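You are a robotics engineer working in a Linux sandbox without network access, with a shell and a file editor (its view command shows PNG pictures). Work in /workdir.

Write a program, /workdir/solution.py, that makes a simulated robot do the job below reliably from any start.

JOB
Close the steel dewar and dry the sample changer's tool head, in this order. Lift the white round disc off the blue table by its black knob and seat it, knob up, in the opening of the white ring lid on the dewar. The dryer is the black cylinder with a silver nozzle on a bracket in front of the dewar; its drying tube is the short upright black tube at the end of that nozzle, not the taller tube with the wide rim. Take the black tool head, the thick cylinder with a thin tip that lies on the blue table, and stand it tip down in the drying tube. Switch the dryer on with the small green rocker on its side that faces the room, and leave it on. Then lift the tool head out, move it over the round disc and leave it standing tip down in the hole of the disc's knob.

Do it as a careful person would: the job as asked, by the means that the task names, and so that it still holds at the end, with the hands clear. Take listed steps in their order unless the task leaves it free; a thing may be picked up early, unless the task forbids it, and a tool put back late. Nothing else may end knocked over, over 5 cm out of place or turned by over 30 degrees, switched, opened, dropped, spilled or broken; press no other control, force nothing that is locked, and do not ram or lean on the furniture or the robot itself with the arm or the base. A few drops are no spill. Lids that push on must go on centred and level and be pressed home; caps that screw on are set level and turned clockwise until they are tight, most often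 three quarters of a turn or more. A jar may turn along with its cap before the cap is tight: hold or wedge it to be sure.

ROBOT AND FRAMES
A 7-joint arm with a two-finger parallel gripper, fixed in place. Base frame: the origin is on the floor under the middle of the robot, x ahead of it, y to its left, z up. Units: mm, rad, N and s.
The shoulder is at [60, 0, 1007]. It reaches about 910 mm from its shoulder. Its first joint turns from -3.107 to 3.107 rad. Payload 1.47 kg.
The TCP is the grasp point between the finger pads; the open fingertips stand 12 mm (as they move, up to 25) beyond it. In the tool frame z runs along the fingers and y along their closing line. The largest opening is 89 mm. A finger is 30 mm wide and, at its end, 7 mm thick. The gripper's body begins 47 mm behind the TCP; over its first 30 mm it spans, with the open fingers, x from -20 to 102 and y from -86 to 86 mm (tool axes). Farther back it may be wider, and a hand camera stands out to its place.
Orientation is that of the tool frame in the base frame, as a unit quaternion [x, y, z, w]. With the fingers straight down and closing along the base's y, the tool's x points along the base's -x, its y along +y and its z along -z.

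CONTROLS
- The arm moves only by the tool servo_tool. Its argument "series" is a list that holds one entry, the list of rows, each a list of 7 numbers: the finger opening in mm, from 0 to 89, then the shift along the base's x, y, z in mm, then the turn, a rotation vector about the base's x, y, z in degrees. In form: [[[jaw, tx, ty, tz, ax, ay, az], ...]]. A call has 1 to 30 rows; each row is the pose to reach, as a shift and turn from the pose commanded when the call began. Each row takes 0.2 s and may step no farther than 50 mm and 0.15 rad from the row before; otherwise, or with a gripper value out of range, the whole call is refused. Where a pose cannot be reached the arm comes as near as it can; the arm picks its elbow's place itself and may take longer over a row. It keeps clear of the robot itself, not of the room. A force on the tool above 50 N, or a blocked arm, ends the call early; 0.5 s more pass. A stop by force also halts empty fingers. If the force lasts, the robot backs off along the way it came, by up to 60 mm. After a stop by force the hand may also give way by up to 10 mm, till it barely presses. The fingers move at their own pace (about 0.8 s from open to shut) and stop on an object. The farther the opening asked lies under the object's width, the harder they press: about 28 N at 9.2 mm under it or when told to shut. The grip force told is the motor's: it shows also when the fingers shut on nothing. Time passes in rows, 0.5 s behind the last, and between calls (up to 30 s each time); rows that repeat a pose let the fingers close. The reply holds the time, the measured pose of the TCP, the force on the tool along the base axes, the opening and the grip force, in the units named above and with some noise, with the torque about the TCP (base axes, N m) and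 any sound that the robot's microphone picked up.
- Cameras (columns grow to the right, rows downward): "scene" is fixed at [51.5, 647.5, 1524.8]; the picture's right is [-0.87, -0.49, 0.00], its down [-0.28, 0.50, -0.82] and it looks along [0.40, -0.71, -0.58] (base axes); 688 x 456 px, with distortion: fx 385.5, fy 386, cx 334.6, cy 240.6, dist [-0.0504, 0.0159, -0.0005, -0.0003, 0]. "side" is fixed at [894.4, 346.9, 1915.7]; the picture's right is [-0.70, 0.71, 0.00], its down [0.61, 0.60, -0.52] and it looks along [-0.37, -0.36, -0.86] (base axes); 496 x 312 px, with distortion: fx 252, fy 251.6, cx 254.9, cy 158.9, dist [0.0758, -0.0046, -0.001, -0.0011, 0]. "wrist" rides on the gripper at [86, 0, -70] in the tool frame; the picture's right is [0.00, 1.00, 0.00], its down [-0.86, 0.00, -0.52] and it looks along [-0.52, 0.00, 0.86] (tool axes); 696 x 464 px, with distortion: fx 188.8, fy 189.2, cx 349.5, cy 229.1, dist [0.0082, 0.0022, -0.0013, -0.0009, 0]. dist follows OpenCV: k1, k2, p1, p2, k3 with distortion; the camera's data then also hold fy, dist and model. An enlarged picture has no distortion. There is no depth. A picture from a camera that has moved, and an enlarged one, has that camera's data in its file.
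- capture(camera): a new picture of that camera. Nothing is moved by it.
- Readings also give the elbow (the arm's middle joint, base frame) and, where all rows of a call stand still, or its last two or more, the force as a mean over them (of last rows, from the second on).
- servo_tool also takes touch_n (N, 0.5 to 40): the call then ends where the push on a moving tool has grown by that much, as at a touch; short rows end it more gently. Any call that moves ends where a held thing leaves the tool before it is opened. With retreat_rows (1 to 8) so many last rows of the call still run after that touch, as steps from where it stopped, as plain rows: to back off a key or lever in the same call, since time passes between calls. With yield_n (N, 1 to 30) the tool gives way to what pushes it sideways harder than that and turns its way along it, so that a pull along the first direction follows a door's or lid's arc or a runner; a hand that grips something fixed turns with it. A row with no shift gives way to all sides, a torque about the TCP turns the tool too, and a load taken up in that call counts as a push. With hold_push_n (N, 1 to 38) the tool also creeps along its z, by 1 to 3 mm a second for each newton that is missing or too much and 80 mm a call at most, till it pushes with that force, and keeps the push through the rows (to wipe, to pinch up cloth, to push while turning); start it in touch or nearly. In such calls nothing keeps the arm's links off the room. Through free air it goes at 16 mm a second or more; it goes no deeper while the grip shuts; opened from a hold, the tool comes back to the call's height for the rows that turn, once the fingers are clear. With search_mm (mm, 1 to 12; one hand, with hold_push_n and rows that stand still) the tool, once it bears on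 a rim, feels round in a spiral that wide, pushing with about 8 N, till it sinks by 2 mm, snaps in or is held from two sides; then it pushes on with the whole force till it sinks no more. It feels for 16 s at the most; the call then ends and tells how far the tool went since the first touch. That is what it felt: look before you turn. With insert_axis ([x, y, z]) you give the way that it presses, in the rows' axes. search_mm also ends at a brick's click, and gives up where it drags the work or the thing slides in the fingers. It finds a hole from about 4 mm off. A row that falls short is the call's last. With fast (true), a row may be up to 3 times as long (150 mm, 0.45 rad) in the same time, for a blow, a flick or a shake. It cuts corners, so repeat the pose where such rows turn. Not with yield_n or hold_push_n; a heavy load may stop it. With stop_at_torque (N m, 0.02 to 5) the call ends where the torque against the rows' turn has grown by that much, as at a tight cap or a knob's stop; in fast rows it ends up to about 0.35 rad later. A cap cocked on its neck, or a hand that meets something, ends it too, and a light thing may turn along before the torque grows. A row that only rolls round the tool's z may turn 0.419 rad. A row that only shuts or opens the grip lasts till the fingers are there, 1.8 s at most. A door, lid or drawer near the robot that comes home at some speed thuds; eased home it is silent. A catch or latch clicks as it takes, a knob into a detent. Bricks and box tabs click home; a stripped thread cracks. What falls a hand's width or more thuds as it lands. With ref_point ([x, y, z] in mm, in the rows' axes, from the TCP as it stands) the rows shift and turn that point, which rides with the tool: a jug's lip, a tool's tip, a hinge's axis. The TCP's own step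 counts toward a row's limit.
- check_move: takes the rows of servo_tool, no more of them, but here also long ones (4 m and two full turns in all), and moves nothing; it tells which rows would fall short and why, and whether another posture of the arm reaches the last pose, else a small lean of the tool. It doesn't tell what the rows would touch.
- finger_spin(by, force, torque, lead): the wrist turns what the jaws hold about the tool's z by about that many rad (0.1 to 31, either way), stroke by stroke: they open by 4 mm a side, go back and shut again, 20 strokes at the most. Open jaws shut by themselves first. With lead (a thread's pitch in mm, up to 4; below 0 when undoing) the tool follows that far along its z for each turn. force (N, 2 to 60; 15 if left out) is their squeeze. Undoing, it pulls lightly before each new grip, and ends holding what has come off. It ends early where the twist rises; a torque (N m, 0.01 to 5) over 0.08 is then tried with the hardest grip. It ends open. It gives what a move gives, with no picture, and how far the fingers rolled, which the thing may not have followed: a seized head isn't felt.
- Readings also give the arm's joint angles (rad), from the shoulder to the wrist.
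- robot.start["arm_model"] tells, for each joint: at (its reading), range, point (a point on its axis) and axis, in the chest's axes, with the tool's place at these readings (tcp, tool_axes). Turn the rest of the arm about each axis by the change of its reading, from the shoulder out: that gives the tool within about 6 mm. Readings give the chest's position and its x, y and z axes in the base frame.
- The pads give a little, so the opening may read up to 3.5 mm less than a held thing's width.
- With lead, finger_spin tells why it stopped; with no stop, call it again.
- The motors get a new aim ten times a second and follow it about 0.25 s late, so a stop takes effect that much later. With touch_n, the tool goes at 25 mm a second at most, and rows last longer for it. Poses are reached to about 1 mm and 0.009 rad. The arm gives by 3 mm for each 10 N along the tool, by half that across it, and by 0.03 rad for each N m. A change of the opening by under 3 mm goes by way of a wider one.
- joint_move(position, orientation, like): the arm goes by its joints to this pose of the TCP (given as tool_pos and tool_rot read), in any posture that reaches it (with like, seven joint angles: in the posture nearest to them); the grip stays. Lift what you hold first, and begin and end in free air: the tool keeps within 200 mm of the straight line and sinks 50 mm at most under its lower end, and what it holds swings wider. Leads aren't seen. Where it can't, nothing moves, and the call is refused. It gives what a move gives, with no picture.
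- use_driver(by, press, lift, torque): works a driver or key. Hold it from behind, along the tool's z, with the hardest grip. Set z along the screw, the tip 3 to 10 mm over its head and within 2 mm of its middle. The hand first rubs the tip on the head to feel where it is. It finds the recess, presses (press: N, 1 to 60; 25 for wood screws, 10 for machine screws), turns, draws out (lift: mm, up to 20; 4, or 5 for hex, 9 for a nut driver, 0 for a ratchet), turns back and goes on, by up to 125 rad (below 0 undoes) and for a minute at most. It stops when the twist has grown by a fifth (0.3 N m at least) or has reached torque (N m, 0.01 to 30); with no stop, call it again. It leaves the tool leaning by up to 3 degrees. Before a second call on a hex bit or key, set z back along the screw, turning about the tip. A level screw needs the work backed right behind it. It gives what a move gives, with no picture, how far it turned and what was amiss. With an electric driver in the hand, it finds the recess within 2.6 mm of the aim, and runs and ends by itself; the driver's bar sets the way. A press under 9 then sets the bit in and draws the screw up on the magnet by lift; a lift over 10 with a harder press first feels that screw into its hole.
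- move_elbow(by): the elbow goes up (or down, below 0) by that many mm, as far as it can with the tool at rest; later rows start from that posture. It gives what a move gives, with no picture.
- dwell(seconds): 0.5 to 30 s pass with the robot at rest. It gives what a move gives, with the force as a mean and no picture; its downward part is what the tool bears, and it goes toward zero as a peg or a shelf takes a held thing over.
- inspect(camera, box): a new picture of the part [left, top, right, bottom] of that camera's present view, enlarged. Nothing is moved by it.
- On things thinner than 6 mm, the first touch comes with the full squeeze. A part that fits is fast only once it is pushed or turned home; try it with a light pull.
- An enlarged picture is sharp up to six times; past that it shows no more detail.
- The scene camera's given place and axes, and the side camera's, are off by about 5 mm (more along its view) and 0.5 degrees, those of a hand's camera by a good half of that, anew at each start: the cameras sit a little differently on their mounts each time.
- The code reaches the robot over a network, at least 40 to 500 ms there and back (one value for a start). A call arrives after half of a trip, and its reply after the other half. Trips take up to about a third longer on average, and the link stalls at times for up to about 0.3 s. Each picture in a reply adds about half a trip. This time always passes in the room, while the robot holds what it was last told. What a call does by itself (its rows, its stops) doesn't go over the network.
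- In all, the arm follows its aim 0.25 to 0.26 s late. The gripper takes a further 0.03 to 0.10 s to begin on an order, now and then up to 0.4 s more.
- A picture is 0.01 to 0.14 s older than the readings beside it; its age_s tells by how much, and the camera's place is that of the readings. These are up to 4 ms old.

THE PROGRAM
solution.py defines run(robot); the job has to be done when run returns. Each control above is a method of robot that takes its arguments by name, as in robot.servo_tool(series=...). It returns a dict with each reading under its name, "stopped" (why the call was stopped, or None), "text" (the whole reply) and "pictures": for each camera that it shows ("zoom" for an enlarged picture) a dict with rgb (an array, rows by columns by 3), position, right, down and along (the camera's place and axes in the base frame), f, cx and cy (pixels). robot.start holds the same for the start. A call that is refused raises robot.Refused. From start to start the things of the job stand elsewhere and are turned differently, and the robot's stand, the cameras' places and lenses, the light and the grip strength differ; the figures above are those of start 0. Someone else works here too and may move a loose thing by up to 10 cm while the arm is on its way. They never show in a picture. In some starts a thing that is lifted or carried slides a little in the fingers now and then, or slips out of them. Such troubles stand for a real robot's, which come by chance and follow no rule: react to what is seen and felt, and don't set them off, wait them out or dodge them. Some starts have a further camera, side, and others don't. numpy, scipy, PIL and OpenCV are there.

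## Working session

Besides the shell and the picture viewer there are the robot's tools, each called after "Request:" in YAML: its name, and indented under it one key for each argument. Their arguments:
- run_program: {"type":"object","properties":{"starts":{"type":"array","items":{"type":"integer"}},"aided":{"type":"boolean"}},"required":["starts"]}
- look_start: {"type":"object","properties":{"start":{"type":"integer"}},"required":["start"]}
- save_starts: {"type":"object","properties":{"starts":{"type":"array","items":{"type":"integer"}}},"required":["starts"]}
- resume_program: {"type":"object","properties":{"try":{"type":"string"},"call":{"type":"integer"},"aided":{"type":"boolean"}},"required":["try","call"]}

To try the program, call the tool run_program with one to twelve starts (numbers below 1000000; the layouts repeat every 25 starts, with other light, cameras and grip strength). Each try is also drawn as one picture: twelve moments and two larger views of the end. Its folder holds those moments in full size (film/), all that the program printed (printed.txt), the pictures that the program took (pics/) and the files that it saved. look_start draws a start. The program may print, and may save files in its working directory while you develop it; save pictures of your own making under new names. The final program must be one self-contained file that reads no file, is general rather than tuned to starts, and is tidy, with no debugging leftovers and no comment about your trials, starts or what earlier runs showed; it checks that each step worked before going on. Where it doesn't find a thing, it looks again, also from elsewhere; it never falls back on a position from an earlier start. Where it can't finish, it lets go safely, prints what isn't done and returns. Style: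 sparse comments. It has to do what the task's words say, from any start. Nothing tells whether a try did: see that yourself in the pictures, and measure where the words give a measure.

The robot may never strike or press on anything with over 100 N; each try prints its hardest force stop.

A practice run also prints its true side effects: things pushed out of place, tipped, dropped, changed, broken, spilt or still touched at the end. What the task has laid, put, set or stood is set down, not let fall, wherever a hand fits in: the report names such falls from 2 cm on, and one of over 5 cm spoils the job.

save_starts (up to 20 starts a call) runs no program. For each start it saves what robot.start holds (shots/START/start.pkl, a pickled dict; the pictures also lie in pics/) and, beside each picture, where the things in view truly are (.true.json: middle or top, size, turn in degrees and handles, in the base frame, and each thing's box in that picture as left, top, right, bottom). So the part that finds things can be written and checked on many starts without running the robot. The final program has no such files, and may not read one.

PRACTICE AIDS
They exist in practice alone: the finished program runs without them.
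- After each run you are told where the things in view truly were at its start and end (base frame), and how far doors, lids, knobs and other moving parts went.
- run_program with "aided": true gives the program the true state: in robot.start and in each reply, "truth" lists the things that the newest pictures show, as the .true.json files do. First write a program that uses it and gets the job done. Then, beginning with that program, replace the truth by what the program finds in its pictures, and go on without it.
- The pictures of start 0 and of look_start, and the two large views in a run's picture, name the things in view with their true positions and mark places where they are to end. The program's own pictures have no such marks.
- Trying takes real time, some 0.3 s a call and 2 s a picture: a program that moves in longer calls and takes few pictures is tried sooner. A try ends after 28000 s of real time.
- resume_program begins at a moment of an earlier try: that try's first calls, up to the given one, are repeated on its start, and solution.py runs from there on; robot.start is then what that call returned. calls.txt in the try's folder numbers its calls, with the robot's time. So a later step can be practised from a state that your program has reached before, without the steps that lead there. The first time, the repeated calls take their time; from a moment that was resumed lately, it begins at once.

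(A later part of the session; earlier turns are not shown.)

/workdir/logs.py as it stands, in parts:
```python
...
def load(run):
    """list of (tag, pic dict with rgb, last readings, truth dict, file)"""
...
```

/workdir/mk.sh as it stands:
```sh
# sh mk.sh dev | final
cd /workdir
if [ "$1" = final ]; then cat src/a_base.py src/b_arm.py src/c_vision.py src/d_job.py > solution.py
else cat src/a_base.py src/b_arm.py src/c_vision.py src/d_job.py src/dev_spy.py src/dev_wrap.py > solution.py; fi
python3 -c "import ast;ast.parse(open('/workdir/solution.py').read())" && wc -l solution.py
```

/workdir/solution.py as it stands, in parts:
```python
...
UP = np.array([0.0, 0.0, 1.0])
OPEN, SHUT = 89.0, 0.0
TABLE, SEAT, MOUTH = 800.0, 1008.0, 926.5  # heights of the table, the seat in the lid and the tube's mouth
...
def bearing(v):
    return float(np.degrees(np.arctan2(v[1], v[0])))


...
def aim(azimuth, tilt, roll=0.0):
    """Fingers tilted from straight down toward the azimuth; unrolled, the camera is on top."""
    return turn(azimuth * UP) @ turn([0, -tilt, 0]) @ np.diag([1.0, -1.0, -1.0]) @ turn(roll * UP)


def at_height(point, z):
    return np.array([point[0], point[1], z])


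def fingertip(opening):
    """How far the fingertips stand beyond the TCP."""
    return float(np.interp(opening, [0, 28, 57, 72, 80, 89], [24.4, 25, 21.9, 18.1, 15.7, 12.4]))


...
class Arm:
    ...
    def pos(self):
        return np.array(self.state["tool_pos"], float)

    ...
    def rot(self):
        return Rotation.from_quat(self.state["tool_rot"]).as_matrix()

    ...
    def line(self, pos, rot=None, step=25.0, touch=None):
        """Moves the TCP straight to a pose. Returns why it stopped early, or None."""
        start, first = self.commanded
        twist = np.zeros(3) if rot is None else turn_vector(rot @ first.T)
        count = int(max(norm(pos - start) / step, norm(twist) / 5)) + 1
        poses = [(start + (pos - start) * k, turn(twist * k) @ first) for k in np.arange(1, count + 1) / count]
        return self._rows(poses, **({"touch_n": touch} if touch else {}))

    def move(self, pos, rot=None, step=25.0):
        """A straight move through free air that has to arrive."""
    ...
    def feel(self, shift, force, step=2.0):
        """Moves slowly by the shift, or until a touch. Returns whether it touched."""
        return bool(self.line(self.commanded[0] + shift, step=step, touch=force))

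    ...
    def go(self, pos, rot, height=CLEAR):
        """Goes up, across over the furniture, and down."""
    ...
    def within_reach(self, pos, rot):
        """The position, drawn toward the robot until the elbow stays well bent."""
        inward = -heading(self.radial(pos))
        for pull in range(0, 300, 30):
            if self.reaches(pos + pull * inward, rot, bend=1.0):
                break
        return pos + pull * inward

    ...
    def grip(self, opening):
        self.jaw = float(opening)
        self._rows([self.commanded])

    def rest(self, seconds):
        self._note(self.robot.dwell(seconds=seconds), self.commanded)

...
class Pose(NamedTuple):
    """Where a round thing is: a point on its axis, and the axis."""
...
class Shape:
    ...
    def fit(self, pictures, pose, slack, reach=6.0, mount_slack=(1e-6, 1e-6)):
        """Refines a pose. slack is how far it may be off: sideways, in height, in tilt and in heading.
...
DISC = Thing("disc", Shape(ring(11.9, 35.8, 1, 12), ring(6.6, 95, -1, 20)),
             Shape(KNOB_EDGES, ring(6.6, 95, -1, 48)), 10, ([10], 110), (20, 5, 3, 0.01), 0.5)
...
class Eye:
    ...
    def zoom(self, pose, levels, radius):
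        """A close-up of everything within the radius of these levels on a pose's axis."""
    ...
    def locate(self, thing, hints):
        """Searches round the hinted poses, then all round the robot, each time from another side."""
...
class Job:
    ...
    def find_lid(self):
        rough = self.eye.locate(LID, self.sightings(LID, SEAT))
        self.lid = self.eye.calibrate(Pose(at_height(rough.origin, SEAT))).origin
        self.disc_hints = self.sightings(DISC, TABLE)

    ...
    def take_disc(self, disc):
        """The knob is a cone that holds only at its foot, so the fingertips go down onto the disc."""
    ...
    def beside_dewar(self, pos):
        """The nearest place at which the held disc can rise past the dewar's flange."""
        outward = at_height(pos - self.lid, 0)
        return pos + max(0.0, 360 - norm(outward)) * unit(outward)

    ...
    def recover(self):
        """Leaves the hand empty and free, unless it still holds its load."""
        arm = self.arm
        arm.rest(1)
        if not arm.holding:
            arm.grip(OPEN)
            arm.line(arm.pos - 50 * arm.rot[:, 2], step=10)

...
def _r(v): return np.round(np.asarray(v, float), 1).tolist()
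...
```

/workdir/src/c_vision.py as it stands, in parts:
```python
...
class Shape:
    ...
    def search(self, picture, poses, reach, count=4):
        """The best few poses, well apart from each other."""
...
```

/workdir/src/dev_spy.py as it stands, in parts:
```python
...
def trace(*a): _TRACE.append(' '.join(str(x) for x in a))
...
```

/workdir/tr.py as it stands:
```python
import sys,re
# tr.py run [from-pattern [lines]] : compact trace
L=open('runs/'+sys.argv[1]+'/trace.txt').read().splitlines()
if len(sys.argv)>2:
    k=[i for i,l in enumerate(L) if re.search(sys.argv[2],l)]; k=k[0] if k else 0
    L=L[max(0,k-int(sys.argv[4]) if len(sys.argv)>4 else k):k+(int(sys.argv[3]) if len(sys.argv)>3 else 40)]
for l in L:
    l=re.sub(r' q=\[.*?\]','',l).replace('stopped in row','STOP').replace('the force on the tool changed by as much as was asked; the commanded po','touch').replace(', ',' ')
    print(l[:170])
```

```bash
cd /workdir && python3 tr.py 019_start2 "!!" 16 14; echo; python3 tr.py 019_start4 "!!" 16 14; echo;  python3 tr.py 019_start8 "!!" 34 10
```

```text
      BEST measure q=0.96 [288.2 514.5 800.1] tilt 0.1 az 3
#21 servo t=44 p=[287.9 513.5 869.8] F=[-1.0 0.2 -0.2] o=80.0  
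#22 servo t=45 p=[288.1 514.4 851.7] F=[-0.4 0.9 -1.2] o=80.0  
#23 servo t=48 p=[288.9 515.1 823.6] F=[-0.4 0.0 0.4] o=80.0 STOP 13: touch 
#24 inspect measure-disc | round disc [288.0 515.0 815.0] t0 y-36.0 | tool head [56.0 724.0 825.0] t83 y-45.0
      BEST measure q=0.76 [288.0 514.6 800.2] tilt 0.5 az 132
#25 servo t=50 p=[288.7 514.6 823.4] F=[-0.9 -2.2 2.8] o=80.7  
#26 servo t=51 p=[289.2 516.0 826.7] F=[0.3 0.4 8.5] o=70.4  
#27 servo t=54 p=[289.0 515.2 846.2] F=[-0.3 0.2 -2.2] o=70.4  
#28 dwell t=56 p=[289.2 515.4 846.3] F=[0.3 1.0 -2.4] o=70.4  
>> lay_disc
#29 servo t=57 p=[265.1 535.8 847.2] F=[-0.3 -0.3 -1.8] o=70.4  
#30 servo t=62 p=[263.6 536.7 1087.9] F=[0.3 -0.4 -2.9] o=70.4  
#31 servo t=66 p=[438.7 370.9 1090.2] F=[1.4 -0.8 -0.4] o=3.2 STOP 18: the held thing left the tool; the commanded pose is now the measured on 
!! seat_disc after call 31: a move was stopped: STOP 18: the held thing left the tool; the commanded pose is now the measured one
>> recover
#32 dwell t=68 p=[437.7 372.0 1090.6] F=[-0.5 1.8 -0.4] o=0.0  
#33 servo t=70 p=[437.7 372.0 1090.6] F=[0.1 0.2 0.3] o=88.9  
#34 servo t=72 p=[437.0 373.1 1141.0] F=[1.1 -0.1 -0.5] o=88.9  
>> seat_disc
>> locate-disc
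#35 joint t=76 p=[446.3 238.7 1213.9] F=[-0.2 0.5 0.4] o=88.9  
#36 capture locate-disc | round disc [434.0 375.0 1034.0] t0 y-34.0 | tool head [56.0 724.0 825.0] t83 y-45.0
#37 inspect measure-disc | round disc [434.0 375.0 1034.0] t0 y-34.0 | tool head [56.0 724.0 825.0] t83 y-45.0
      BEST measure q=0.91 [433.5 374.6 1018.2] tilt 0.2 az 52
>> take_disc
#38 joint t=80 p=[433.4 375.0 1131.8] F=[0.2 0.3 0.0] o=88.9  
#39 servo t=81 p=[433.8 375.1 1132.2] F=[0.6 0.0 -0.5] o=80.0  
#40 inspect measure-disc | round disc [434.0 375.0 1034.0] t0 y-34.0 | tool head [56.0 724.0 825.0] t83 y-45.0
      BEST measure q=0.84 [433.6 374.5 1018.7] tilt 0.0 az -61

#19 inspect measure-disc | round disc [242.0 647.0 815.0] t0 y-149.0 | tool head [56.0 795.0 825.0] t83 y-45.0
      BEST measure q=0.97 [242.9 647.1 800.2] tilt 0.1 az -164
#20 servo t=39 p=[241.8 647.5 868.0] F=[-0.1 -0.6 1.1] o=79.6  
#21 servo t=40 p=[242.6 646.7 850.6] F=[-0.2 0.1 0.0] o=79.6  
#22 servo t=43 p=[243.3 647.5 823.6] F=[-0.2 0.0 0.1] o=79.6 STOP 13: touch 
#23 inspect measure-disc | round disc [242.0 647.0 815.0] t0 y-149.0 | tool head [56.0 795.0 825.0] t83 y-45.0
      BEST measure q=0.68 [242.7 647.2 800.0] tilt 0.7 az 146
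#24 servo t=44 p=[243.3 647.8 823.4] F=[0.5 -1.4 1.7] o=80.4  
#25 servo t=46 p=[243.6 648.5 826.5] F=[-1.3 -1.8 7.3] o=70.7  
#26 servo t=48 p=[242.9 648.5 845.6] F=[0.3 -0.6 -2.9] o=70.7  
#27 dwell t=50 p=[242.7 648.4 846.1] F=[0.3 0.9 -2.8] o=70.7  
>> lay_disc
#28 servo t=50 p=[242.3 647.5 845.4] F=[0.4 0.1 -2.8] o=70.7  
#29 servo t=54 p=[230.5 608.1 965.1] F=[-0.5 -0.2 1.1] o=0.1 STOP 10: the held thing left the tool; the commanded pose is now the measured on 
!! seat_disc after call 29: a move was stopped: STOP 10: the held thing left the tool; the commanded pose is now the measured one
>> recover
#30 dwell t=56 p=[230.4 607.5 961.9] F=[-0.2 0.1 0.0] o=0.1  
#31 servo t=58 p=[230.4 607.5 962.0] F=[0.5 -0.3 -0.3] o=88.2  
#32 servo t=59 p=[229.1 605.5 1009.3] F=[-0.7 -1.1 0.1] o=88.2  
>> seat_disc
>> locate-disc
#33 servo t=63 p=[205.3 520.5 1157.5] F=[0.8 -0.8 0.7] o=88.2  
#34 joint t=65 p=[204.6 516.2 1114.6] F=[0.7 0.7 -0.8] o=88.2  
#35 capture locate-disc | round disc [236.0 626.0 815.0] t0 y-149.0 | tool head [56.0 795.0 825.0] t83 y-45.0
#36 inspect measure-disc | round disc [236.0 626.0 815.0] t0 y-149.0 | tool head [56.0 795.0 825.0] t83 y-45.0
      BEST measure q=0.94 [237.1 625.4 800.4] tilt 0.2 az 78
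>> take_disc
#37 joint t=71 p=[205.1 510.5 1160.7] F=[-0.1 0.1 0.3] o=88.2  
#38 servo t=74 p=[236.7 623.8 912.6] F=[0.2 0.3 -0.6] o=88.2  
#39 servo t=75 p=[236.8 623.8 912.9] F=[-0.5 -0.6 -0.7] o=79.9  

      BEST measure q=0.80 [492.1 345.2 815.8] tilt 82.9 az 31
#53 joint t=98 p=[339.8 252.4 1160.3] F=[-0.1 0.4 0.4] o=88.7  
#54 servo t=100 p=[340.3 252.8 893.1] F=[-0.3 0.1 -0.4] o=88.7  
#55 inspect measure-head | round disc [479.0 -320.0 1027.0] t2 y23.0 | tool head [452.0 322.0 825.0] t83 y-90.0
      BEST measure q=0.68 [492.7 344.5 814.9] tilt 83.0 az 31
#56 servo t=106 p=[387.0 280.0 832.9] F=[0.7 0.6 -0.1] o=88.7  
#57 inspect measure-head | round disc [479.0 -320.0 1027.0] t2 y23.0 | tool head [452.0 322.0 825.0] t83 y-90.0
      BEST measure q=0.70 [492.5 345.1 815.0] tilt 83.1 az 32
#58 servo t=108 p=[387.4 280.2 833.4] F=[0.4 0.8 1.3] o=55.9  
#59 servo t=112 p=[387.4 280.4 892.2] F=[0.3 0.1 -4.4] o=10.8  
!! stand_tool after call 59: the tool head did not come up with the hand
>> recover
#60 dwell t=113 p=[387.8 280.4 892.6] F=[-0.7 0.5 -3.8] o=10.8  
#61 servo t=115 p=[387.6 280.5 892.5] F=[0.9 0.8 0.1] o=88.6  
#62 servo t=117 p=[359.9 262.2 928.5] F=[0.1 0.0 0.0] o=88.6  
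>> stand_tool
>> take_tool
>> locate-head
#63 servo t=121 p=[360.8 262.7 1160.0] F=[-0.1 -1.4 0.5] o=88.6  
#64 joint t=123 p=[417.8 285.2 1114.9] F=[-0.7 0.9 0.3] o=88.6  
#65 capture locate-head | round disc [479.0 -320.0 1027.0] t2 y23.0 | tool head [484.0 274.0 818.0] t83 y128.0
#66 inspect measure-head | round disc [479.0 -320.0 1027.0] t2 y23.0 | tool head [484.0 274.0 818.0] t83 y128.0
      BEST measure q=0.87 [514.2 309.0 815.6] tilt 83.1 az 45
#67 joint t=132 p=[388.4 182.9 1160.3] F=[0.6 -0.1 -0.1] o=88.6  
#68 servo t=135 p=[389.3 182.6 892.4] F=[0.6 0.1 0.5] o=88.6  
#69 inspect measure-head | round disc [479.0 -320.0 1027.0] t2 y23.0 | tool head [484.0 274.0 818.0] t83 y128.0
      BEST measure q=0.82 [515.9 308.8 815.4] tilt 82.9 az 45
#70 servo t=139 p=[428.4 221.7 832.0] F=[-0.6 -0.2 0.4] o=88.6  
#71 inspect measure-head | round disc [479.0 -320.0 1027.0] t2 y23.0 | tool head [484.0 274.0 818.0] t83 y128.0
      BEST measure q=0.83 [516.4 309.3 814.8] tilt 83.0 az 45
#72 servo t=142 p=[428.7 221.4 832.9] F=[-1.0 0.5 3.8] o=56.9  
#73 servo t=144 p=[428.0 221.8 892.8] F=[-0.6 -0.1 -4.8] o=56.9  
#74 dwell t=146 p=[428.1 221.8 892.7] F=[0.5 0.3 -4.0] o=56.9  
>> insert_tool
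#75 servo t=151 p=[427.3 222.3 1259.2] F=[-0.1 0.2 -3.6] o=56.4  
#76 joint t=154 p=[562.9 -214.0 1281.2] F=[0.7 -0.1 -5.1] o=56.8  
#77 joint t=156 p=[218.7 -645.1 1259.3] F=[0.3 0.2 -3.9] o=56.8  
#78 dwell t=158 p=[220.7 -644.4 1260.0] F=[0.1 0.0 -3.1] o=56.8  
#79 inspect held_tool | round disc [479.0 -320.0 1027.0] t2 y23.0 | tool head [221.0 -660.0 1183.0] t7 y125.0
      BEST held_tool q=0.93 [218.5 -660.9 1137.1] tilt 7.9 az -96
#80 servo t=162 p=[227.8 -673.5 1152.3] F=[-0.3 -0.9 -3.7] o=56.8  
#81 dwell t=164 p=[227.8 -674.0 1152.2] F=[0.1 -1.8 -4.2] o=56.8  
#82 inspect held_tool | round disc [479.0 -320.0 1027.0] t2 y23.0 | tool head [230.0 -679.0 1074.0] t0 y124.0
      BEST held_tool q=0.83 [227.6 -674.1 1028.2] tilt 0.5 az -96
```

```bash
cd /workdir && cat > seat.py <<'E'
import sys,glob,re
for run in sorted(sum([glob.glob('runs/'+a+'*') for a in sys.argv[1:]],[])):
    L=open(run+'/trace.txt').read().splitlines()
    cal=[l for l in L if 'CAL' in l][-1]; print(run[5:],cal.strip().replace(', ',' '))
    for i,l in enumerate(L):
        if 'BEST held_disc' in l:
            f=lambda s:re.search(r'p=(\[.*?\]) F=(\[.*?\])',s)
            tr=re.search(r'round disc (\[.*?\] t\d+)',L[i-1]); out=['held',l.split()[2],re.search(r'\[.*?\]',l).group(0),tr.group(1) if tr else '','| stop']
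            for k in range(i+1,min(len(L),i+16)):
                if 'stopped' in L[k] and f(L[k]): out+=[f(L[k]).group(1)]
                if 'BEST measure' in L[k]:
                    tr=re.search(r'round disc (\[.*?\] t\d+)',L[k-1]); out+=['| seen',L[k].split('measure')[1].split(' az')[0],tr.group(1) if tr else '']; break
            print('   ',' '.join(out).replace(', ',' ').replace('.0 ',' ').replace('.0]',']'))
E
python3 seat.py 018 019; grep -c "left the tool" runs/*start[24]/trace.txt; grep -H "left the tool" runs/*start[24]/trace.txt | cut -c1-110; cat runs/017_start{2,4}/printed.txt runs/016_start4/printed.txt | cut -c1-200
```

```text
018_start0 CAL [678.4 -218.0 1008.0] [1.74 -2.35 0.87 -0.41 0.06 0.12] [679.0 -218.0 1008.0]
    held q=0.57 [678.8 -216.7 1032.8] [677 -220 1047] t4 | stop [676.8 -219.6 1042.4] | seen  q=0.93 [679.1 -217.8 1007.8] tilt 0.5 [679 -218 1023] t0
018_start9 CAL [527.9 290.0 1008.0] [2.07 0.21 -8.52 -0.27 0.1 -0.11] [528.0 291.0 1008.0]
    held q=0.65 [527.9 290.7 1035] [529 289 1049] t0 | stop [529.2 289.3 1040.6] | seen  q=0.95 [527.6 290.6 1007.9] tilt 0.4 [528 291 1023] t0
019_start1 CAL [679.6 -167.6 1008.0] [-1.26 0.81 -0.01 -0.53 -0.1 -0.21] [679.0 -168.0 1008.0]
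    held q=0.58 [679.4 -167.4 1036.4] [679 -169 1052] t0 | stop [678.3 -168 1039.4] | seen  q=0.94 [679.7 -168.4 1007.7] tilt 0.3 [679 -169 1023] t0
019_start2 CAL [527.9 290.0 1008.0] [0.08 3.39 -1.89 -0.04 -0.24 -0.04] [528.0 291.0 1008.0]
    held q=0.60 [528.1 292.3 1033.8] [528 292 1049] t0 | stop [527.5 290.7 1034.7] | seen  q=0.96 [527.9 290.2 1007.8] tilt 0.4 [528 291 1023] t0
019_start3 CAL [492.4 326.8 1008.0] [-1.35 0.59 1.49 -0.21 0.34 0.04] [493.0 326.0 1008.0]
    held q=0.54 [491.4 326.6 1032.9] [491 326 1048] t0 | stop [491.9 326.8 1034.5] | seen  q=0.96 [492.9 326.4 1007.6] tilt 0.2 [493 326 1023] t0
019_start4 CAL [528.5 361.0 1008.0] [-0.01 -2.83 -1.0 -0.18 0.08 -0.04] [528.0 362.0 1008.0]
    held q=0.61 [526.6 364.4 1033.9] [527 364 1048] t0 | stop [530.6 359.3 1039.1] | seen  q=0.96 [528.5 361.3 1007] tilt 0.4 [528 362 1023] t0
019_start5 CAL [528.5 361.3 1008.0] [-2.9 -1.77 -3.71 0.29 -0.17 -0.03] [528.0 362.0 1008.0]
    held q=0.53 [528.3 361.8 1033.4] [528 362 1049] t1 | stop [527.5 360.9 1034.9] | seen  q=0.96 [527.6 361.5 1007.1] tilt 0.3 [527 362 1023] t0
019_start6 CAL [563.8 326.8 1008.0] [-2.77 -1.26 2.46 0.06 0.03 0.17] [563.0 326.0 1008.0]
    held q=0.53 [563.6 328.1 1032.4] [564 327 1048] t0 | stop [563.5 326.8 1034.6] | seen  q=0.93 [564.3 326.8 1007.6] tilt 0.4 [564 326 1023] t0
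019_start7 CAL [628.6 -169.1 1008.0] [-1.59 2.31 -7.68 0.32 0.04 0.09] [629.0 -168.0 1008.0]
    held q=0.69 [627.3 -168.3 1032.4] [628 -169 1047] t0 | stop [629.1 -168.3 1038.3] | seen  q=0.94 [628.9 -168.9 1006.8] tilt 0.5 [629 -168 1023] t0
019_start8 CAL [478.2 -318.6 1008.0] [-2.74 -1.93 -6.06 0.04 -0.11 0.32] [479.0 -318.0 1008.0]
    held q=0.56 [478.2 -315.5 1033.9] [479 -318 1048] t0 | stop [479.1 -320 1039.5] | seen  q=0.89 [478.6 -320.9 1011.2] tilt 1.9 [479 -320 1027] t2
runs/014_start4/trace.txt:0
runs/016_start4/trace.txt:2
runs/017_start2/trace.txt:3
runs/017_start4/trace.txt:1
runs/019_start2/trace.txt:2
runs/019_start4/trace.txt:2
runs/016_start4/trace.txt:#35 servo t=58 p=[239.9, 665.7, 880.0] F=[0.1, -1.2, -3.3] o=0.0 q=[1.2, 0.72, 0.13,
runs/016_start4/trace.txt:#132 servo t=227 p=[243.4, 669.7, 871.7] F=[-1.1, 0.5, 0.0] o=3.7 q=[1.08, 0.76, 0.3
runs/017_start2/trace.txt:#43 servo t=80 p=[285.6, 527.4, 861.7] F=[1.0, 0.4, -1.2] o=6.6 q=[1.11, 0.42, 0.05,
runs/017_start2/trace.txt:#67 servo t=126 p=[286.2, 551.1, 853.3] F=[1.2, -1.6, 4.7] o=42.3 q=[1.1, 0.5, 0.08,
runs/017_start2/trace.txt:#93 servo t=169 p=[284.9, 560.7, 857.4] F=[1.1, 0.6, 0.9] o=0.0 q=[1.04, 0.47, 0.15,
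runs/017_start4/trace.txt:#121 servo t=200 p=[242.7, 639.1, 853.0] F=[0.2, -1.5, 1.7] o=42.2 q=[1.1, 0.76, 0.2
runs/019_start2/trace.txt:#31 servo t=66 p=[438.7, 370.9, 1090.2] F=[1.4, -0.8, -0.4] o=3.2 q=[0.82, 0.19, -0.
runs/019_start2/trace.txt:!! seat_disc after call 31: a move was stopped: stopped in row 18: the held thing le
runs/019_start4/trace.txt:#29 servo t=54 p=[230.5, 608.1, 965.1] F=[-0.5, -0.2, 1.1] o=0.1 q=[1.27, 0.57, 0.04
runs/019_start4/trace.txt:!! seat_disc after call 29: a move was stopped: stopped in row 10: the held thing le
0 0 2 zt -2.8 zg 0.2 F 6.7 70.7 70.7 [  0.4  -0.4 -11.5] 0 [ -0.1  -0.4 -11.2] 1 
3 0 2 zt -3.0 zg 0.0 F 7.3 70.7 70.7 [  0.4  -0.4 -12. ] 0 [  0.5  -0.4 -11.8] 4 
3 -5 2 zt -3.3 zg -0.1 F 5.5 70.6 0.3 [  0.6  -3.8 -11.4] 0 [  0.7  24.6 -46.5] 0 stopped in row 7: the held thi
6 -8 2 zt -2.9 zg -0.1 F 7.7 71.0 71.0 [  0.2  -6.  -12.9] 0 [  0.5  -6.9 -12.5] 0 
3 0 0 zt -2.8 zg 0.1 F 6.9 70.9 42.3 [  2.8   1.9 -38.3] 0 [  2.8   1.9 -38.3] 0 stopped in row 6: the held thi
0 0 0 zt -3.1 zg 0.1 F 3.5 70.4 70.4 [ -0.3  -1.4 -10.8] 0 [  0.6  -0.9 -12.5] 0 
10 -10 3 zt -2.8 zg 0.3 F 10.3 70.3 0.0 [  0.4  -7.2 -13.7] 0 [-10.9   0.4 -42.5] 0 stopped in row 5: the held thi
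0 0 2 zt -2.8 zg 0.3 F 7.9 70.5 70.5 [  0.4  -0.2 -10.9] 0 [  0.7  -4.  -12.3] 0 
3 0 2 zt -3.1 zg 0.1 F 8.4 70.5 70.5 [ -0.2   0.6 -11.9] 0 [  0.3   0.8 -12.2] 0 
3 -5 2 zt -3.2 zg -0.1 F 8.2 70.7 70.7 [  0.1  -5.2 -11.9] 0 [  0.7  -5.6 -12.3] 0 
6 -8 2 zt -3.0 zg 0.0 F 11.0 70.7 70.7 [  1.   -5.3 -12.6] 0 [  0.5  -5.7 -12.4] 0 
3 0 0 zt -3.0 zg 0.0 F 3.9 70.4 70.4 [  0.3   1.6 -12.1] 0 [  0.    0.9 -12.2] 0 
0 0 0 zt -2.9 zg 0.1 F 4.7 70.4 70.4 [  0.5  -0.1 -11.6] 0 [ -0.3  -1.2 -12.4] 1 
10 -10 3 zt -2.9 zg 0.3 F 9.4 70.4 70.4 [  0.3  -5.7 -13.2] 0 [  0.8  -5.8 -13.2] 0 
0 0 2 zt -2.9 zg 0.1 F 6.4 70.7 70.7 [  0.3   0.1 -11.2] 0 [  0.2  -0.1 -11.5] 0 
3 0 2 zt -2.8 zg 0.1 F 7.2 70.9 70.9 [  0.4   0.2 -12.3] 0 [ -0.4   0.6 -11.4] 0 
3 -5 2 zt -2.7 zg 0.0 F 6.6 70.6 70.6 [  0.5  -3.6 -11.9] 0 [  0.7  -3.8 -12.1] 0 
6 -8 2 zt -2.9 zg -0.1 F 7.2 70.7 70.7 [  0.3  -6.9 -12.1] 0 [  0.1  -7.3 -12.2] 0 
3 0 0 zt -2.6 zg 0.0 F 3.8 71.0 71.0 [ -0.1   0.8 -12. ] 0 [ -0.5   1.3 -11.5] 0 
0 0 0 zt -2.9 zg -0.1 F 3.7 70.9 70.2 [  1.   -1.9 -10.4] 0 [  0.1  -5.6 -13. ] 0 
10 -10 3 zt -3.2 zg -0.1 F 8.4 70.4 70.4 [  0.7  -5.7 -13.2] 0 [  0.5  -6.5 -13.5] 0 
0 0 2 zt -2.9 zg 0.1 F 7.6 70.5 70.5 [  0.1  -1.2 -11.4] 0 [  0.4  -0.9 -11.4] 0 
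3 0 2 zt -3.0 zg 0.2 F 5.8 70.5 42.2 [  0.3   1.9 -38. ] 0 [  0.3   1.9 -38. ] 0 stopped in row 7: the held thi
3 -5 2 zt -3.2 zg 0.0 F 6.8 70.3 70.3 [  0.2  -4.9 -11.3] 0 [  0.3  -6.9 -12.4] 4 
6 -8 2 zt -3.0 zg -0.1 F 7.7 70.5 70.5 [  1.1  -6.4 -12.5] 0 [  0.1  -7.1 -13. ] 2 
3 0 0 zt -3.0 zg -0.1 F 4.6 70.3 42.2 [ -0.3   0.3 -37.9] 0 [ -0.3   0.3 -37.9] 0 
0 0 0 zt -2.8 zg 0.1 F 3.1 70.7 70.7 [  0.1   0.  -11.5] 0 [ -0.4  -0.6 -11.4] 0 
10 -10 3 zt -2.8 zg 0.1 F 7.6 70.2 70.2 [  0.1  -6.2 -13. ] 0 [  0.4  -6.2 -13.7] 0 
[[ 0.    0.7  -0.2   0.01 -0.16 -0.01]
 [-0.4  -0.5  -0.7   0.17 -0.15 -0.01]
 [-0.1  -0.3  -1.7   0.01 -0.16 -0.01]
 [ 0.   -0.8  -1.2   0.17 -0.15 -0.01]
 [ 0.1  -0.4  -1.    0.    0.    0.  ]
 [ 0.1  -0.8  -0.8   0.17 -0.15 -0.01]
 [-0.9  -0.9  -0.2   0.17 -0.15 -0.01]
 [ 0.8  -0.7  -0.3   0.17 -0.15 -0.01]
 [ 0.   -0.7  -0.5   0.17 -0.15 -0.01]
 [ 0.6  -0.4  -0.6   0.17 -0.15 -0.01]
 [ 0.2  -0.9   0.8   0.17 -0.15 -0.01]
 [ 0.3  -0.5   0.3   0.17 -0.15 -0.01]] [0.42 0.42 0.64 0.07 0.04 0.  ]
3 0 p zt -3.0 zg 0.0 F 4.7 70.8 70.8 [ -0.1   0.  -12.4] 0 [  0.2   0.7 -12. ] 0 
10 -9 p zt -2.7 zg 0.1 F 3.2 70.9 0.0 [  0.5  -4.8 -13.7] 0 [  1.3 -15.4 -69.1] 0 
10 -5 p zt -2.8 zg 0.4 F 4.0 70.4 70.4 [  0.   -1.6 -14. ] 1 [ -0.1  -1.  -14.5] 3 
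10 -12 p zt -2.8 zg -0.1 F 4.3 70.8 70.8 [  0.7  -8.2 -13.7] 0 [  0.8  -8.3 -13.8] 0 
10 -9 r zt -2.8 zg 0.4 F 2.3 70.5 70.5 [  0.2  -5.6 -13.3] 1 [ -0.1  -5.8 -13.2] 1 
15 -11 p zt -2.9 zg -0.1 F 5.0 70.4 70.4 [ -0.5  -6.6 -14.2] 1 [  0.3  -6.5 -15.1] 0 
10 -9 pp zt -2.9 zg -0.1 F 6.7 70.3 70.3 [  1.   -5.3 -13.3] 0 [  0.6  -5.3 -13.5] 0 
10 0 p zt -2.9 zg 0.5 F 5.1 70.3 70.1 [ -0.3   2.5 -14.1] 0 [ -0.5   2.2 -14.2] 1 
6 -6 p zt -2.9 zg 0.1 F 3.8 70.5 70.5 [  0.1  -3.8 -13. ] 0 [  0.8  -4.  -13. ] 0 
10 -9 p zt -2.9 zg -0.0 F 4.1 70.3 0.1 [  0.8  -4.8 -13.6] 0 [ -1.4 -11.9 -53.4] 0 
```

```bash
cd /workdir && cat > src/exp2.py <<'E'

def _run(robot):
    job = Job(robot); arm = job.arm; T = robot.truth
    job.find_lid()
    disc = job.eye.locate(DISC, job.disc_hints); home = disc.origin
    def inhand():
        robot.capture(camera='wrist'); t = T['round disc']
        return '%s t%d o%.1f' % (_r((np.array(t['centre']) - arm.pos) @ arm.rot), t['tilt'], arm.opening)
    for cycle in range(6):
        try:
            job.take_disc(job.eye.locate(DISC, job.disc_hints)); t0 = arm.state['t']
            level = aim(bearing(arm.rot[:, 0]), 0)
            up = job.beside_dewar(arm.within_reach(at_height(home, SEAT + 80), level))
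            low = job.beside_dewar(home + 46 * UP)
            if arm.pos[2] < SEAT: arm.move(job.beside_dewar(arm.pos), step=10)
            else: arm.move(at_height(arm.pos, SEAT + 80), step=10)
            arm.move(up, level, step=15)
            arm.move(arm.within_reach(job.lid + 80 * UP, level), level, step=15)
            arm.move(up, level, step=15)
            arm.move(low, level, step=15)
            print(cycle, 'kept', inhand(), '%.0fs' % (arm.state['t'] - t0))
            arm.feel(-25 * UP, 3); arm.grip(OPEN); arm.move(arm.pos + 40 * UP)
            job.disc_hints = [Pose(at_height(arm.pos, TABLE))]
        except Trouble as e:
            print(cycle, 'LOST', str(e)[:70], _r(arm.pos), '%.0fs' % (arm.state['t'] - t0 if 't0' in dir() else 0))
            job.recover(); robot.capture(camera='wrist'); c = np.array(T['round disc']['centre']); job.disc_hints = [Pose(c - 15.5 * UP)]
E
sh mk.sh dev; cat src/exp2.py >> solution.py; for r in runs/019_*; do echo $r $(grep "BEST held_tool" $r/trace.txt | awk '{print $3,$8}' | tr '\n' ' ') $(grep -m1 -o "grip[a-z_ ]*: [0-9.]*" $r/calls.txt); done; python3 - <<'E'
import pickle,glob
for r in sorted(glob.glob('/workdir/runs/019_*')):
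    L=pickle.load(open(r+'/log.pkl','rb')); print(r[-10:],max(l['out'].get('gripper_force',0) for l in L),[l['out']['gripper_force'] for l in L if 69<l['out'].get('opening',0)<72][:12])
E
```

```text
899 solution.py
runs/019_start1 q=0.94 2.7 q=0.89 0.1 q=0.93 0.6
runs/019_start2 q=0.93 0.9 q=0.99 0.4 q=0.91 0.4
runs/019_start3 q=0.96 1.8 q=0.96 0.3 q=0.91 0.4
runs/019_start4 q=0.97 2.5 q=0.96 0.1 q=0.89 0.4
runs/019_start5 q=0.94 5.0 q=0.93 0.2 q=0.96 0.5
runs/019_start6 q=0.93 0.8 q=0.90 0.2 q=0.93 0.2
runs/019_start7 q=0.94 0.5 q=0.91 0.3 q=0.99 0.8
runs/019_start8 q=0.93 7.9 q=0.83 0.5 q=0.99 0.8
019_start1 28.4 [27.3, 27.5, 27.1, 26.7, 26.9, 26.9, 26.7, 27.3, 26.9, 27.6]
019_start2 28.7 [27.3, 27.6, 27.9, 27.7, 27.6, 28.0, 27.3, 27.1, 27.5, 27.8, 27.3, 27.5]
019_start3 28.3 [27.0, 27.4, 26.4, 27.3, 27.2, 27.3, 26.4, 26.9, 26.6, 27.0]
019_start4 22.3 [22.1, 21.6, 21.4, 21.6, 21.8, 21.5, 21.5, 21.2, 21.7, 21.0, 21.4, 21.0]
019_start5 28.3 [27.8, 27.5, 28.0, 27.5, 28.0, 28.1, 27.4, 27.8, 27.6, 27.7]
019_start6 28.5 [27.7, 27.2, 26.8, 26.6, 27.4, 26.7, 27.1, 26.7, 26.5, 27.2]
019_start7 28.5 [27.6, 27.2, 27.8, 27.9, 27.5, 27.4, 27.8, 27.7, 28.0, 28.4]
019_start8 26.8 [25.7, 25.8, 25.6, 26.2, 24.9, 25.3, 24.8, 24.5, 24.9, 25.1]
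```

Request:
run_program:
  starts: [2,4,6,29]
  aided: true

```text
start 2: the program ran to its end; ended at 373 s after 212 calls; force stops 0; side effects: none; picture: runs/020_start2/film.png
truly, at the start (base frame, mm): round disc middle [288.0, 515.0, 815.0], turned -36.0 degrees; ring lid seat top [528.0, 291.0, 1008.0], turned -45.0 degrees; tool head middle [56.0, 724.0, 825.0], turned -45.0 degrees; drying tube top [628.0, -154.0, 882.0], turned -45.0 degrees; dryer switch middle [491.0, -71.0, 863.0], turned to 12.0 degrees (shut 12.0, open -12.0); disc port top [288.0, 515.0, 786.0], turned -36.0 degrees; ring lid middle [528.0, 291.0, 1005.0], turned -45.0 degrees
truly, at the end (base frame, mm): round disc middle [152.0, 238.0, 47.0], turned -18.0 degrees; ring lid seat top [528.0, 291.0, 1008.0], turned -45.0 degrees; tool head middle [56.0, 724.0, 825.0], turned -45.0 degrees; drying tube top [628.0, -154.0, 882.0], turned -45.0 degrees; disc port top [147.0, 229.0, 19.0], turned -18.0 degrees
truly, parts that move: dryer switch turns from 12 (shut) to -12 (open) degrees: 12 at the start, 12 to 12 on the way, 12 at the end; right mirror knob turns from -150 (shut) to 150 (open) degrees: 40 at the start, 40 to 40 on the way, 40 at the end; yellow cable tag turns from -70 (shut) to 70 (open) degrees: 0 at the start, 0 to 0 on the way, 0 at the end; cream cable tag turns from -70 (shut) to 70 (open) degrees: -0 at the start, -0 to -0 on the way, -0 at the end; left mirror knob turns from -150 (shut) to 150 (open) degrees: 0 at the start, 0 to 0 on the way, 0 at the end; goniometer turntable turns from -16 (shut) to 16 (open) degrees: 0 at the start, 0 to 0 on the way, 0 at the end
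0 kept [-0.2, -0.4, 11.9] t0 o70.2 23s
1 LOST a move was stopped: stopped in row 24: the held thing left the tool; t [290.4, 511.3, 1090.2] 17s
2 LOST the disc is not to be found [60.7, -464.0, 1115.2] 74s
3 LOST the disc is not to be found [60.5, -464.0, 1114.9] 133s
4 LOST the disc is not to be found [60.1, -463.4, 1113.9] 191s
5 LOST the disc is not to be found [60.3, -463.2, 1115.3] 248s

start 4: the program ran to its end; ended at 311 s after 156 calls; force stops 0; side effects: none; picture: runs/020_start4/film.png
truly, at the start (base frame, mm): round disc middle [242.0, 647.0, 815.0], turned -149.0 degrees; ring lid seat top [528.0, 362.0, 1008.0], turned -45.0 degrees; tool head middle [56.0, 795.0, 825.0], turned -45.0 degrees; drying tube top [628.0, -84.0, 882.0], turned -45.0 degrees; disc port top [242.0, 647.0, 786.0], turned -149.0 degrees; ring lid middle [528.0, 362.0, 1005.0], turned -45.0 degrees
truly, at the end (base frame, mm): round disc middle [242.0, 647.0, 815.0], turned 131.0 degrees; ring lid seat top [528.0, 362.0, 1008.0], turned -45.0 degrees; tool head middle [56.0, 795.0, 825.0], turned -45.0 degrees; drying tube top [628.0, -84.0, 882.0], turned -45.0 degrees; disc port top [242.0, 647.0, 786.0], turned 131.0 degrees; right shutter lamp middle [406.0, 723.0, 885.0], turned -45.0 degrees; x-ray lamp middle [363.0, 787.0, 885.0], turned -45.0 degrees; yellow cable tag middle [409.0, 484.0, 825.0], turned to 0.0 degrees (shut -70.0, open 70.0); left shutter lamp middle [336.0, 869.0, 885.0], turned -45.0 degrees; spot lamp lead middle [487.0, 642.0, 883.0]; lamp lead middle [425.0, 800.0, 809.0]; lamp lead middle [458.0, 759.0, 809.0]; lamp lead middle [401.0, 854.0, 809.0]; small spot lamp middle [540.0, 660.0, 943.0], turned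 -45.0 degrees; left mirror knob middle [408.0, 921.0, 1039.0], turned to 0.0 degrees (shut -150.0, open 150.0); green sample puck middle [546.0, 437.0, 862.0], turned -45.0 degrees
truly, parts that move: dryer switch turns from 12 (shut) to -12 (open) degrees: 12 at the start, 12 to 12 on the way, 12 at the end; left mirror knob turns from -150 (shut) to 150 (open) degrees: 0 at the start, 0 to 0 on the way, 0 at the end; right mirror knob turns from -150 (shut) to 150 (open) degrees: 40 at the start, 40 to 40 on the way, 40 at the end; cream cable tag turns from -70 (shut) to 70 (open) degrees: -0 at the start, -0 to -0 on the way, -0 at the end; yellow cable tag turns from -70 (shut) to 70 (open) degrees: 0 at the start, 0 to 0 on the way, 0 at the end; goniometer turntable turns from -16 (shut) to 16 (open) degrees: 0 at the start, 0 to 0 on the way, 0 at the end
0 kept [0.6, 2.9, 19.9] t7 o64.7 23s
1 LOST a move was stopped: stopped in row 8: the held thing left the tool; th [234.3, 616.6, 938.2] 4s
2 kept [-0.4, -0.5, 13.3] t1 o70.4 22s
3 LOST a move was stopped: stopped in row 7: the held thing left the tool; th [464.2, 401.9, 1089.4] 14s
4 LOST a move was stopped: stopped in row 12: the held thing left the tool; t [404.9, 441.4, 1089.9] 16s
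5 kept [0.9, -0.2, 13.0] t0 o70.6 22s

start 6: the program ran to its end; ended at 346 s after 164 calls; force stops 0; side effects: none; picture: runs/020_start6/film.png
truly, at the start (base frame, mm): round disc middle [284.0, 627.0, 815.0], turned -123.0 degrees; ring lid seat top [563.0, 326.0, 1008.0], turned -45.0 degrees; tool head middle [91.0, 760.0, 825.0], turned -45.0 degrees; drying tube top [664.0, -119.0, 882.0], turned -45.0 degrees; disc port top [284.0, 627.0, 786.0], turned -123.0 degrees; ring lid middle [563.0, 326.0, 1005.0], turned -45.0 degrees
truly, at the end (base frame, mm): round disc middle [284.0, 626.0, 815.0], turned -129.0 degrees; ring lid seat top [563.0, 326.0, 1008.0], turned -45.0 degrees; tool head middle [91.0, 760.0, 825.0], turned -45.0 degrees; drying tube top [664.0, -119.0, 882.0], turned -45.0 degrees; disc port top [284.0, 626.0, 786.0], turned -129.0 degrees; right shutter lamp middle [442.0, 688.0, 885.0], turned -45.0 degrees; x-ray lamp middle [398.0, 752.0, 885.0], turned -45.0 degrees; left shutter lamp middle [371.0, 834.0, 885.0], turned -45.0 degrees; lamp lead middle [460.0, 765.0, 809.0]; lamp lead middle [493.0, 724.0, 809.0]; spot lamp lead middle [523.0, 607.0, 883.0]; yellow cable tag middle [445.0, 448.0, 825.0], turned to 0.0 degrees (shut -70.0, open 70.0); lamp lead middle [437.0, 818.0, 809.0]; small spot lamp middle [575.0, 624.0, 943.0], turned -45.0 degrees; left mirror knob middle [443.0, 886.0, 1039.0], turned to 0.0 degrees (shut -150.0, open 150.0); right mirror knob middle [600.0, 737.0, 1033.0], turned to 40.0 degrees (shut -150.0, open 150.0)
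truly, parts that move: dryer switch turns from 12 (shut) to -12 (open) degrees: 12 at the start, 12 to 12 on the way, 12 at the end; left mirror knob turns from -150 (shut) to 150 (open) degrees: 0 at the start, 0 to 0 on the way, 0 at the end; right mirror knob turns from -150 (shut) to 150 (open) degrees: 40 at the start, 40 to 40 on the way, 40 at the end; cream cable tag turns from -70 (shut) to 70 (open) degrees: -0 at the start, -0 to -0 on the way, -0 at the end; yellow cable tag turns from -70 (shut) to 70 (open) degrees: 0 at the start, 0 to 0 on the way, 0 at the end; goniometer turntable turns from -16 (shut) to 16 (open) degrees: 0 at the start, 0 to 0 on the way, 0 at the end
0 kept [-0.9, -0.5, 11.9] t0 o71.1 22s
1 kept [0.0, -0.2, 12.3] t0 o70.4 22s
2 kept [-3.3, 0.4, 12.2] t0 o70.5 22s
3 kept [-0.5, 0.4, 12.5] t0 o70.4 22s
4 kept [-2.7, -0.5, 12.2] t0 o70.3 22s
5 kept [-0.3, 0.0, 12.8] t0 o70.4 22s

start 29: the program ran to its end; ended at 407 s after 164 calls; force stops 0; side effects: none; picture: runs/020_start29/film.png
truly, at the start (base frame, mm): round disc middle [242.0, 647.0, 815.0], turned -149.0 degrees; ring lid seat top [528.0, 362.0, 1008.0], turned -45.0 degrees; tool head middle [56.0, 795.0, 825.0], turned -45.0 degrees; drying tube top [628.0, -84.0, 882.0], turned -45.0 degrees; dryer switch middle [491.0, 0.0, 863.0], turned to 12.0 degrees (shut 12.0, open -12.0); disc port top [242.0, 647.0, 786.0], turned -149.0 degrees; ring lid middle [528.0, 362.0, 1005.0], turned -45.0 degrees; white sample pin middle [597.0, 361.0, 881.0], turned -45.0 degrees; blue sample pin middle [561.0, 422.0, 881.0], turned -45.0 degrees; blue sample puck middle [600.0, 340.0, 862.0], turned -45.0 degrees; green sample pin middle [619.0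, 350.0, 881.0], turned -45.0 degrees; green sample puck middle [546.0, 437.0, 862.0], turned -45.0 degrees
truly, at the end (base frame, mm): round disc middle [241.0, 647.0, 815.0], turned -149.0 degrees; ring lid seat top [528.0, 362.0, 1008.0], turned -45.0 degrees; tool head middle [56.0, 795.0, 825.0], turned -45.0 degrees; drying tube top [628.0, -84.0, 882.0], turned -45.0 degrees; disc port top [241.0, 647.0, 786.0], turned -149.0 degrees; right shutter lamp middle [406.0, 723.0, 885.0], turned -45.0 degrees; x-ray lamp middle [363.0, 787.0, 885.0], turned -45.0 degrees; yellow cable tag middle [409.0, 484.0, 825.0], turned to 0.0 degrees (shut -70.0, open 70.0); left shutter lamp middle [336.0, 869.0, 885.0], turned -45.0 degrees; lamp lead middle [425.0, 800.0, 809.0]; spot lamp lead middle [487.0, 642.0, 883.0]; lamp lead middle [458.0, 759.0, 809.0]; lamp lead middle [401.0, 854.0, 809.0]; small spot lamp middle [540.0, 660.0, 943.0], turned -45.0 degrees; left mirror knob middle [408.0, 921.0, 1039.0], turned to 0.0 degrees (shut -150.0, open 150.0); green sample puck middle [546.0, 437.0, 862.0], turned -45.0 degrees
truly, parts that move: dryer switch turns from 12 (shut) to -12 (open) degrees: 12 at the start, 12 to 12 on the way, 12 at the end; right mirror knob turns from -150 (shut) to 150 (open) degrees: 40 at the start, 40 to 40 on the way, 40 at the end; left mirror knob turns from -150 (shut) to 150 (open) degrees: 0 at the start, 0 to 0 on the way, 0 at the end; cream cable tag turns from -70 (shut) to 70 (open) degrees: -0 at the start, -0 to -0 on the way, -0 at the end; yellow cable tag turns from -70 (shut) to 70 (open) degrees: 0 at the start, 0 to 0 on the way, 0 at the end; goniometer turntable turns from -16 (shut) to 16 (open) degrees: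 0 at the start, 0 to 0 on the way, 0 at the end
0 kept [-1.8, 0.1, 11.4] t0 o70.8 24s
1 kept [-1.3, -0.2, 11.5] t0 o70.8 24s
2 kept [-1.4, -0.2, 11.2] t0 o71.1 23s
3 kept [-1.5, 0.1, 12.4] t0 o70.9 24s
4 kept [-1.5, 0.5, 12.2] t0 o70.9 23s
5 kept [-0.6, -0.2, 11.2] t0 o70.9 24s
```

```bash
cd /workdir && cat > src/exp3.py <<'E'

def _run(robot):
    job = Job(robot); arm = job.arm; T = robot.truth
    job.find_lid()
    disc = job.eye.locate(DISC, job.disc_hints); home = job.beside_dewar(disc.origin)
    def inhand():
        pos, rot = arm.pos, arm.rot
        rough = Pose(pos + rot[:, 2] * 26.5, -rot[:, 2])
        p = job.eye.zoom(rough, [10], 100)
        po, q, _ = DISC.shape.fit([p], rough, (10, 10, 10, .01), 3)
        o = (po.origin - p.eye) @ rot + job.eye.place + job.eye.error[:3] @ job.eye.axes; a = np.degrees(po.axis @ rot)
        return '%.1f,%.1f/%.1f,%.1f o%.1f' % (o[0], o[2], a[0], a[1], arm.opening)
    for cycle, (press, jaw) in enumerate([(2, 0), (5, 0), (5, 66), (2, 0), (5, 0), (5, 66)]):
        out = []
        try:
            disc = job.eye.locate(DISC, job.disc_hints)
            rot = aim(bearing(disc.origin - job.lid), 0); tips = fingertip(80); grasp = disc.origin + (8 + tips) * UP
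            arm.go(grasp + 30 * UP, rot); arm.grip(80); arm.feel(-40 * UP, 3, step=3)
            arm.line(arm.commanded[0] - press * UP); arm.grip(jaw); out.append('F%.0f G%.0f' % (arm.state['ft_force'][2], arm.state['gripper_force'])); out.append(inhand())
            arm.move(arm.pos + 20 * UP, step=4); out.append(inhand()); c = arm.commanded[0]
            for k in range(2): arm.rest(6); out.append(inhand())
            out.append('|')
            for d in (rot[:, 0] * 40, UP * 40, rot[:, 1] * 30):
                for k in range(2): arm.move(c + d, step=15); arm.move(c, step=15)
                out.append(inhand())
            arm.move(at_height(home, c[2]))
            arm.feel(-25 * UP, 3)
        except Trouble as e:
            out.append('LOST')
        print(press, jaw, '  '.join(out)); arm.grip(OPEN); arm.move(arm.pos + 40 * UP)
        job.disc_hints = [Pose(at_height(arm.pos, TABLE))]
E
sh mk.sh dev; cat src/exp3.py >> solution.py
```

```text
899 solution.py
```

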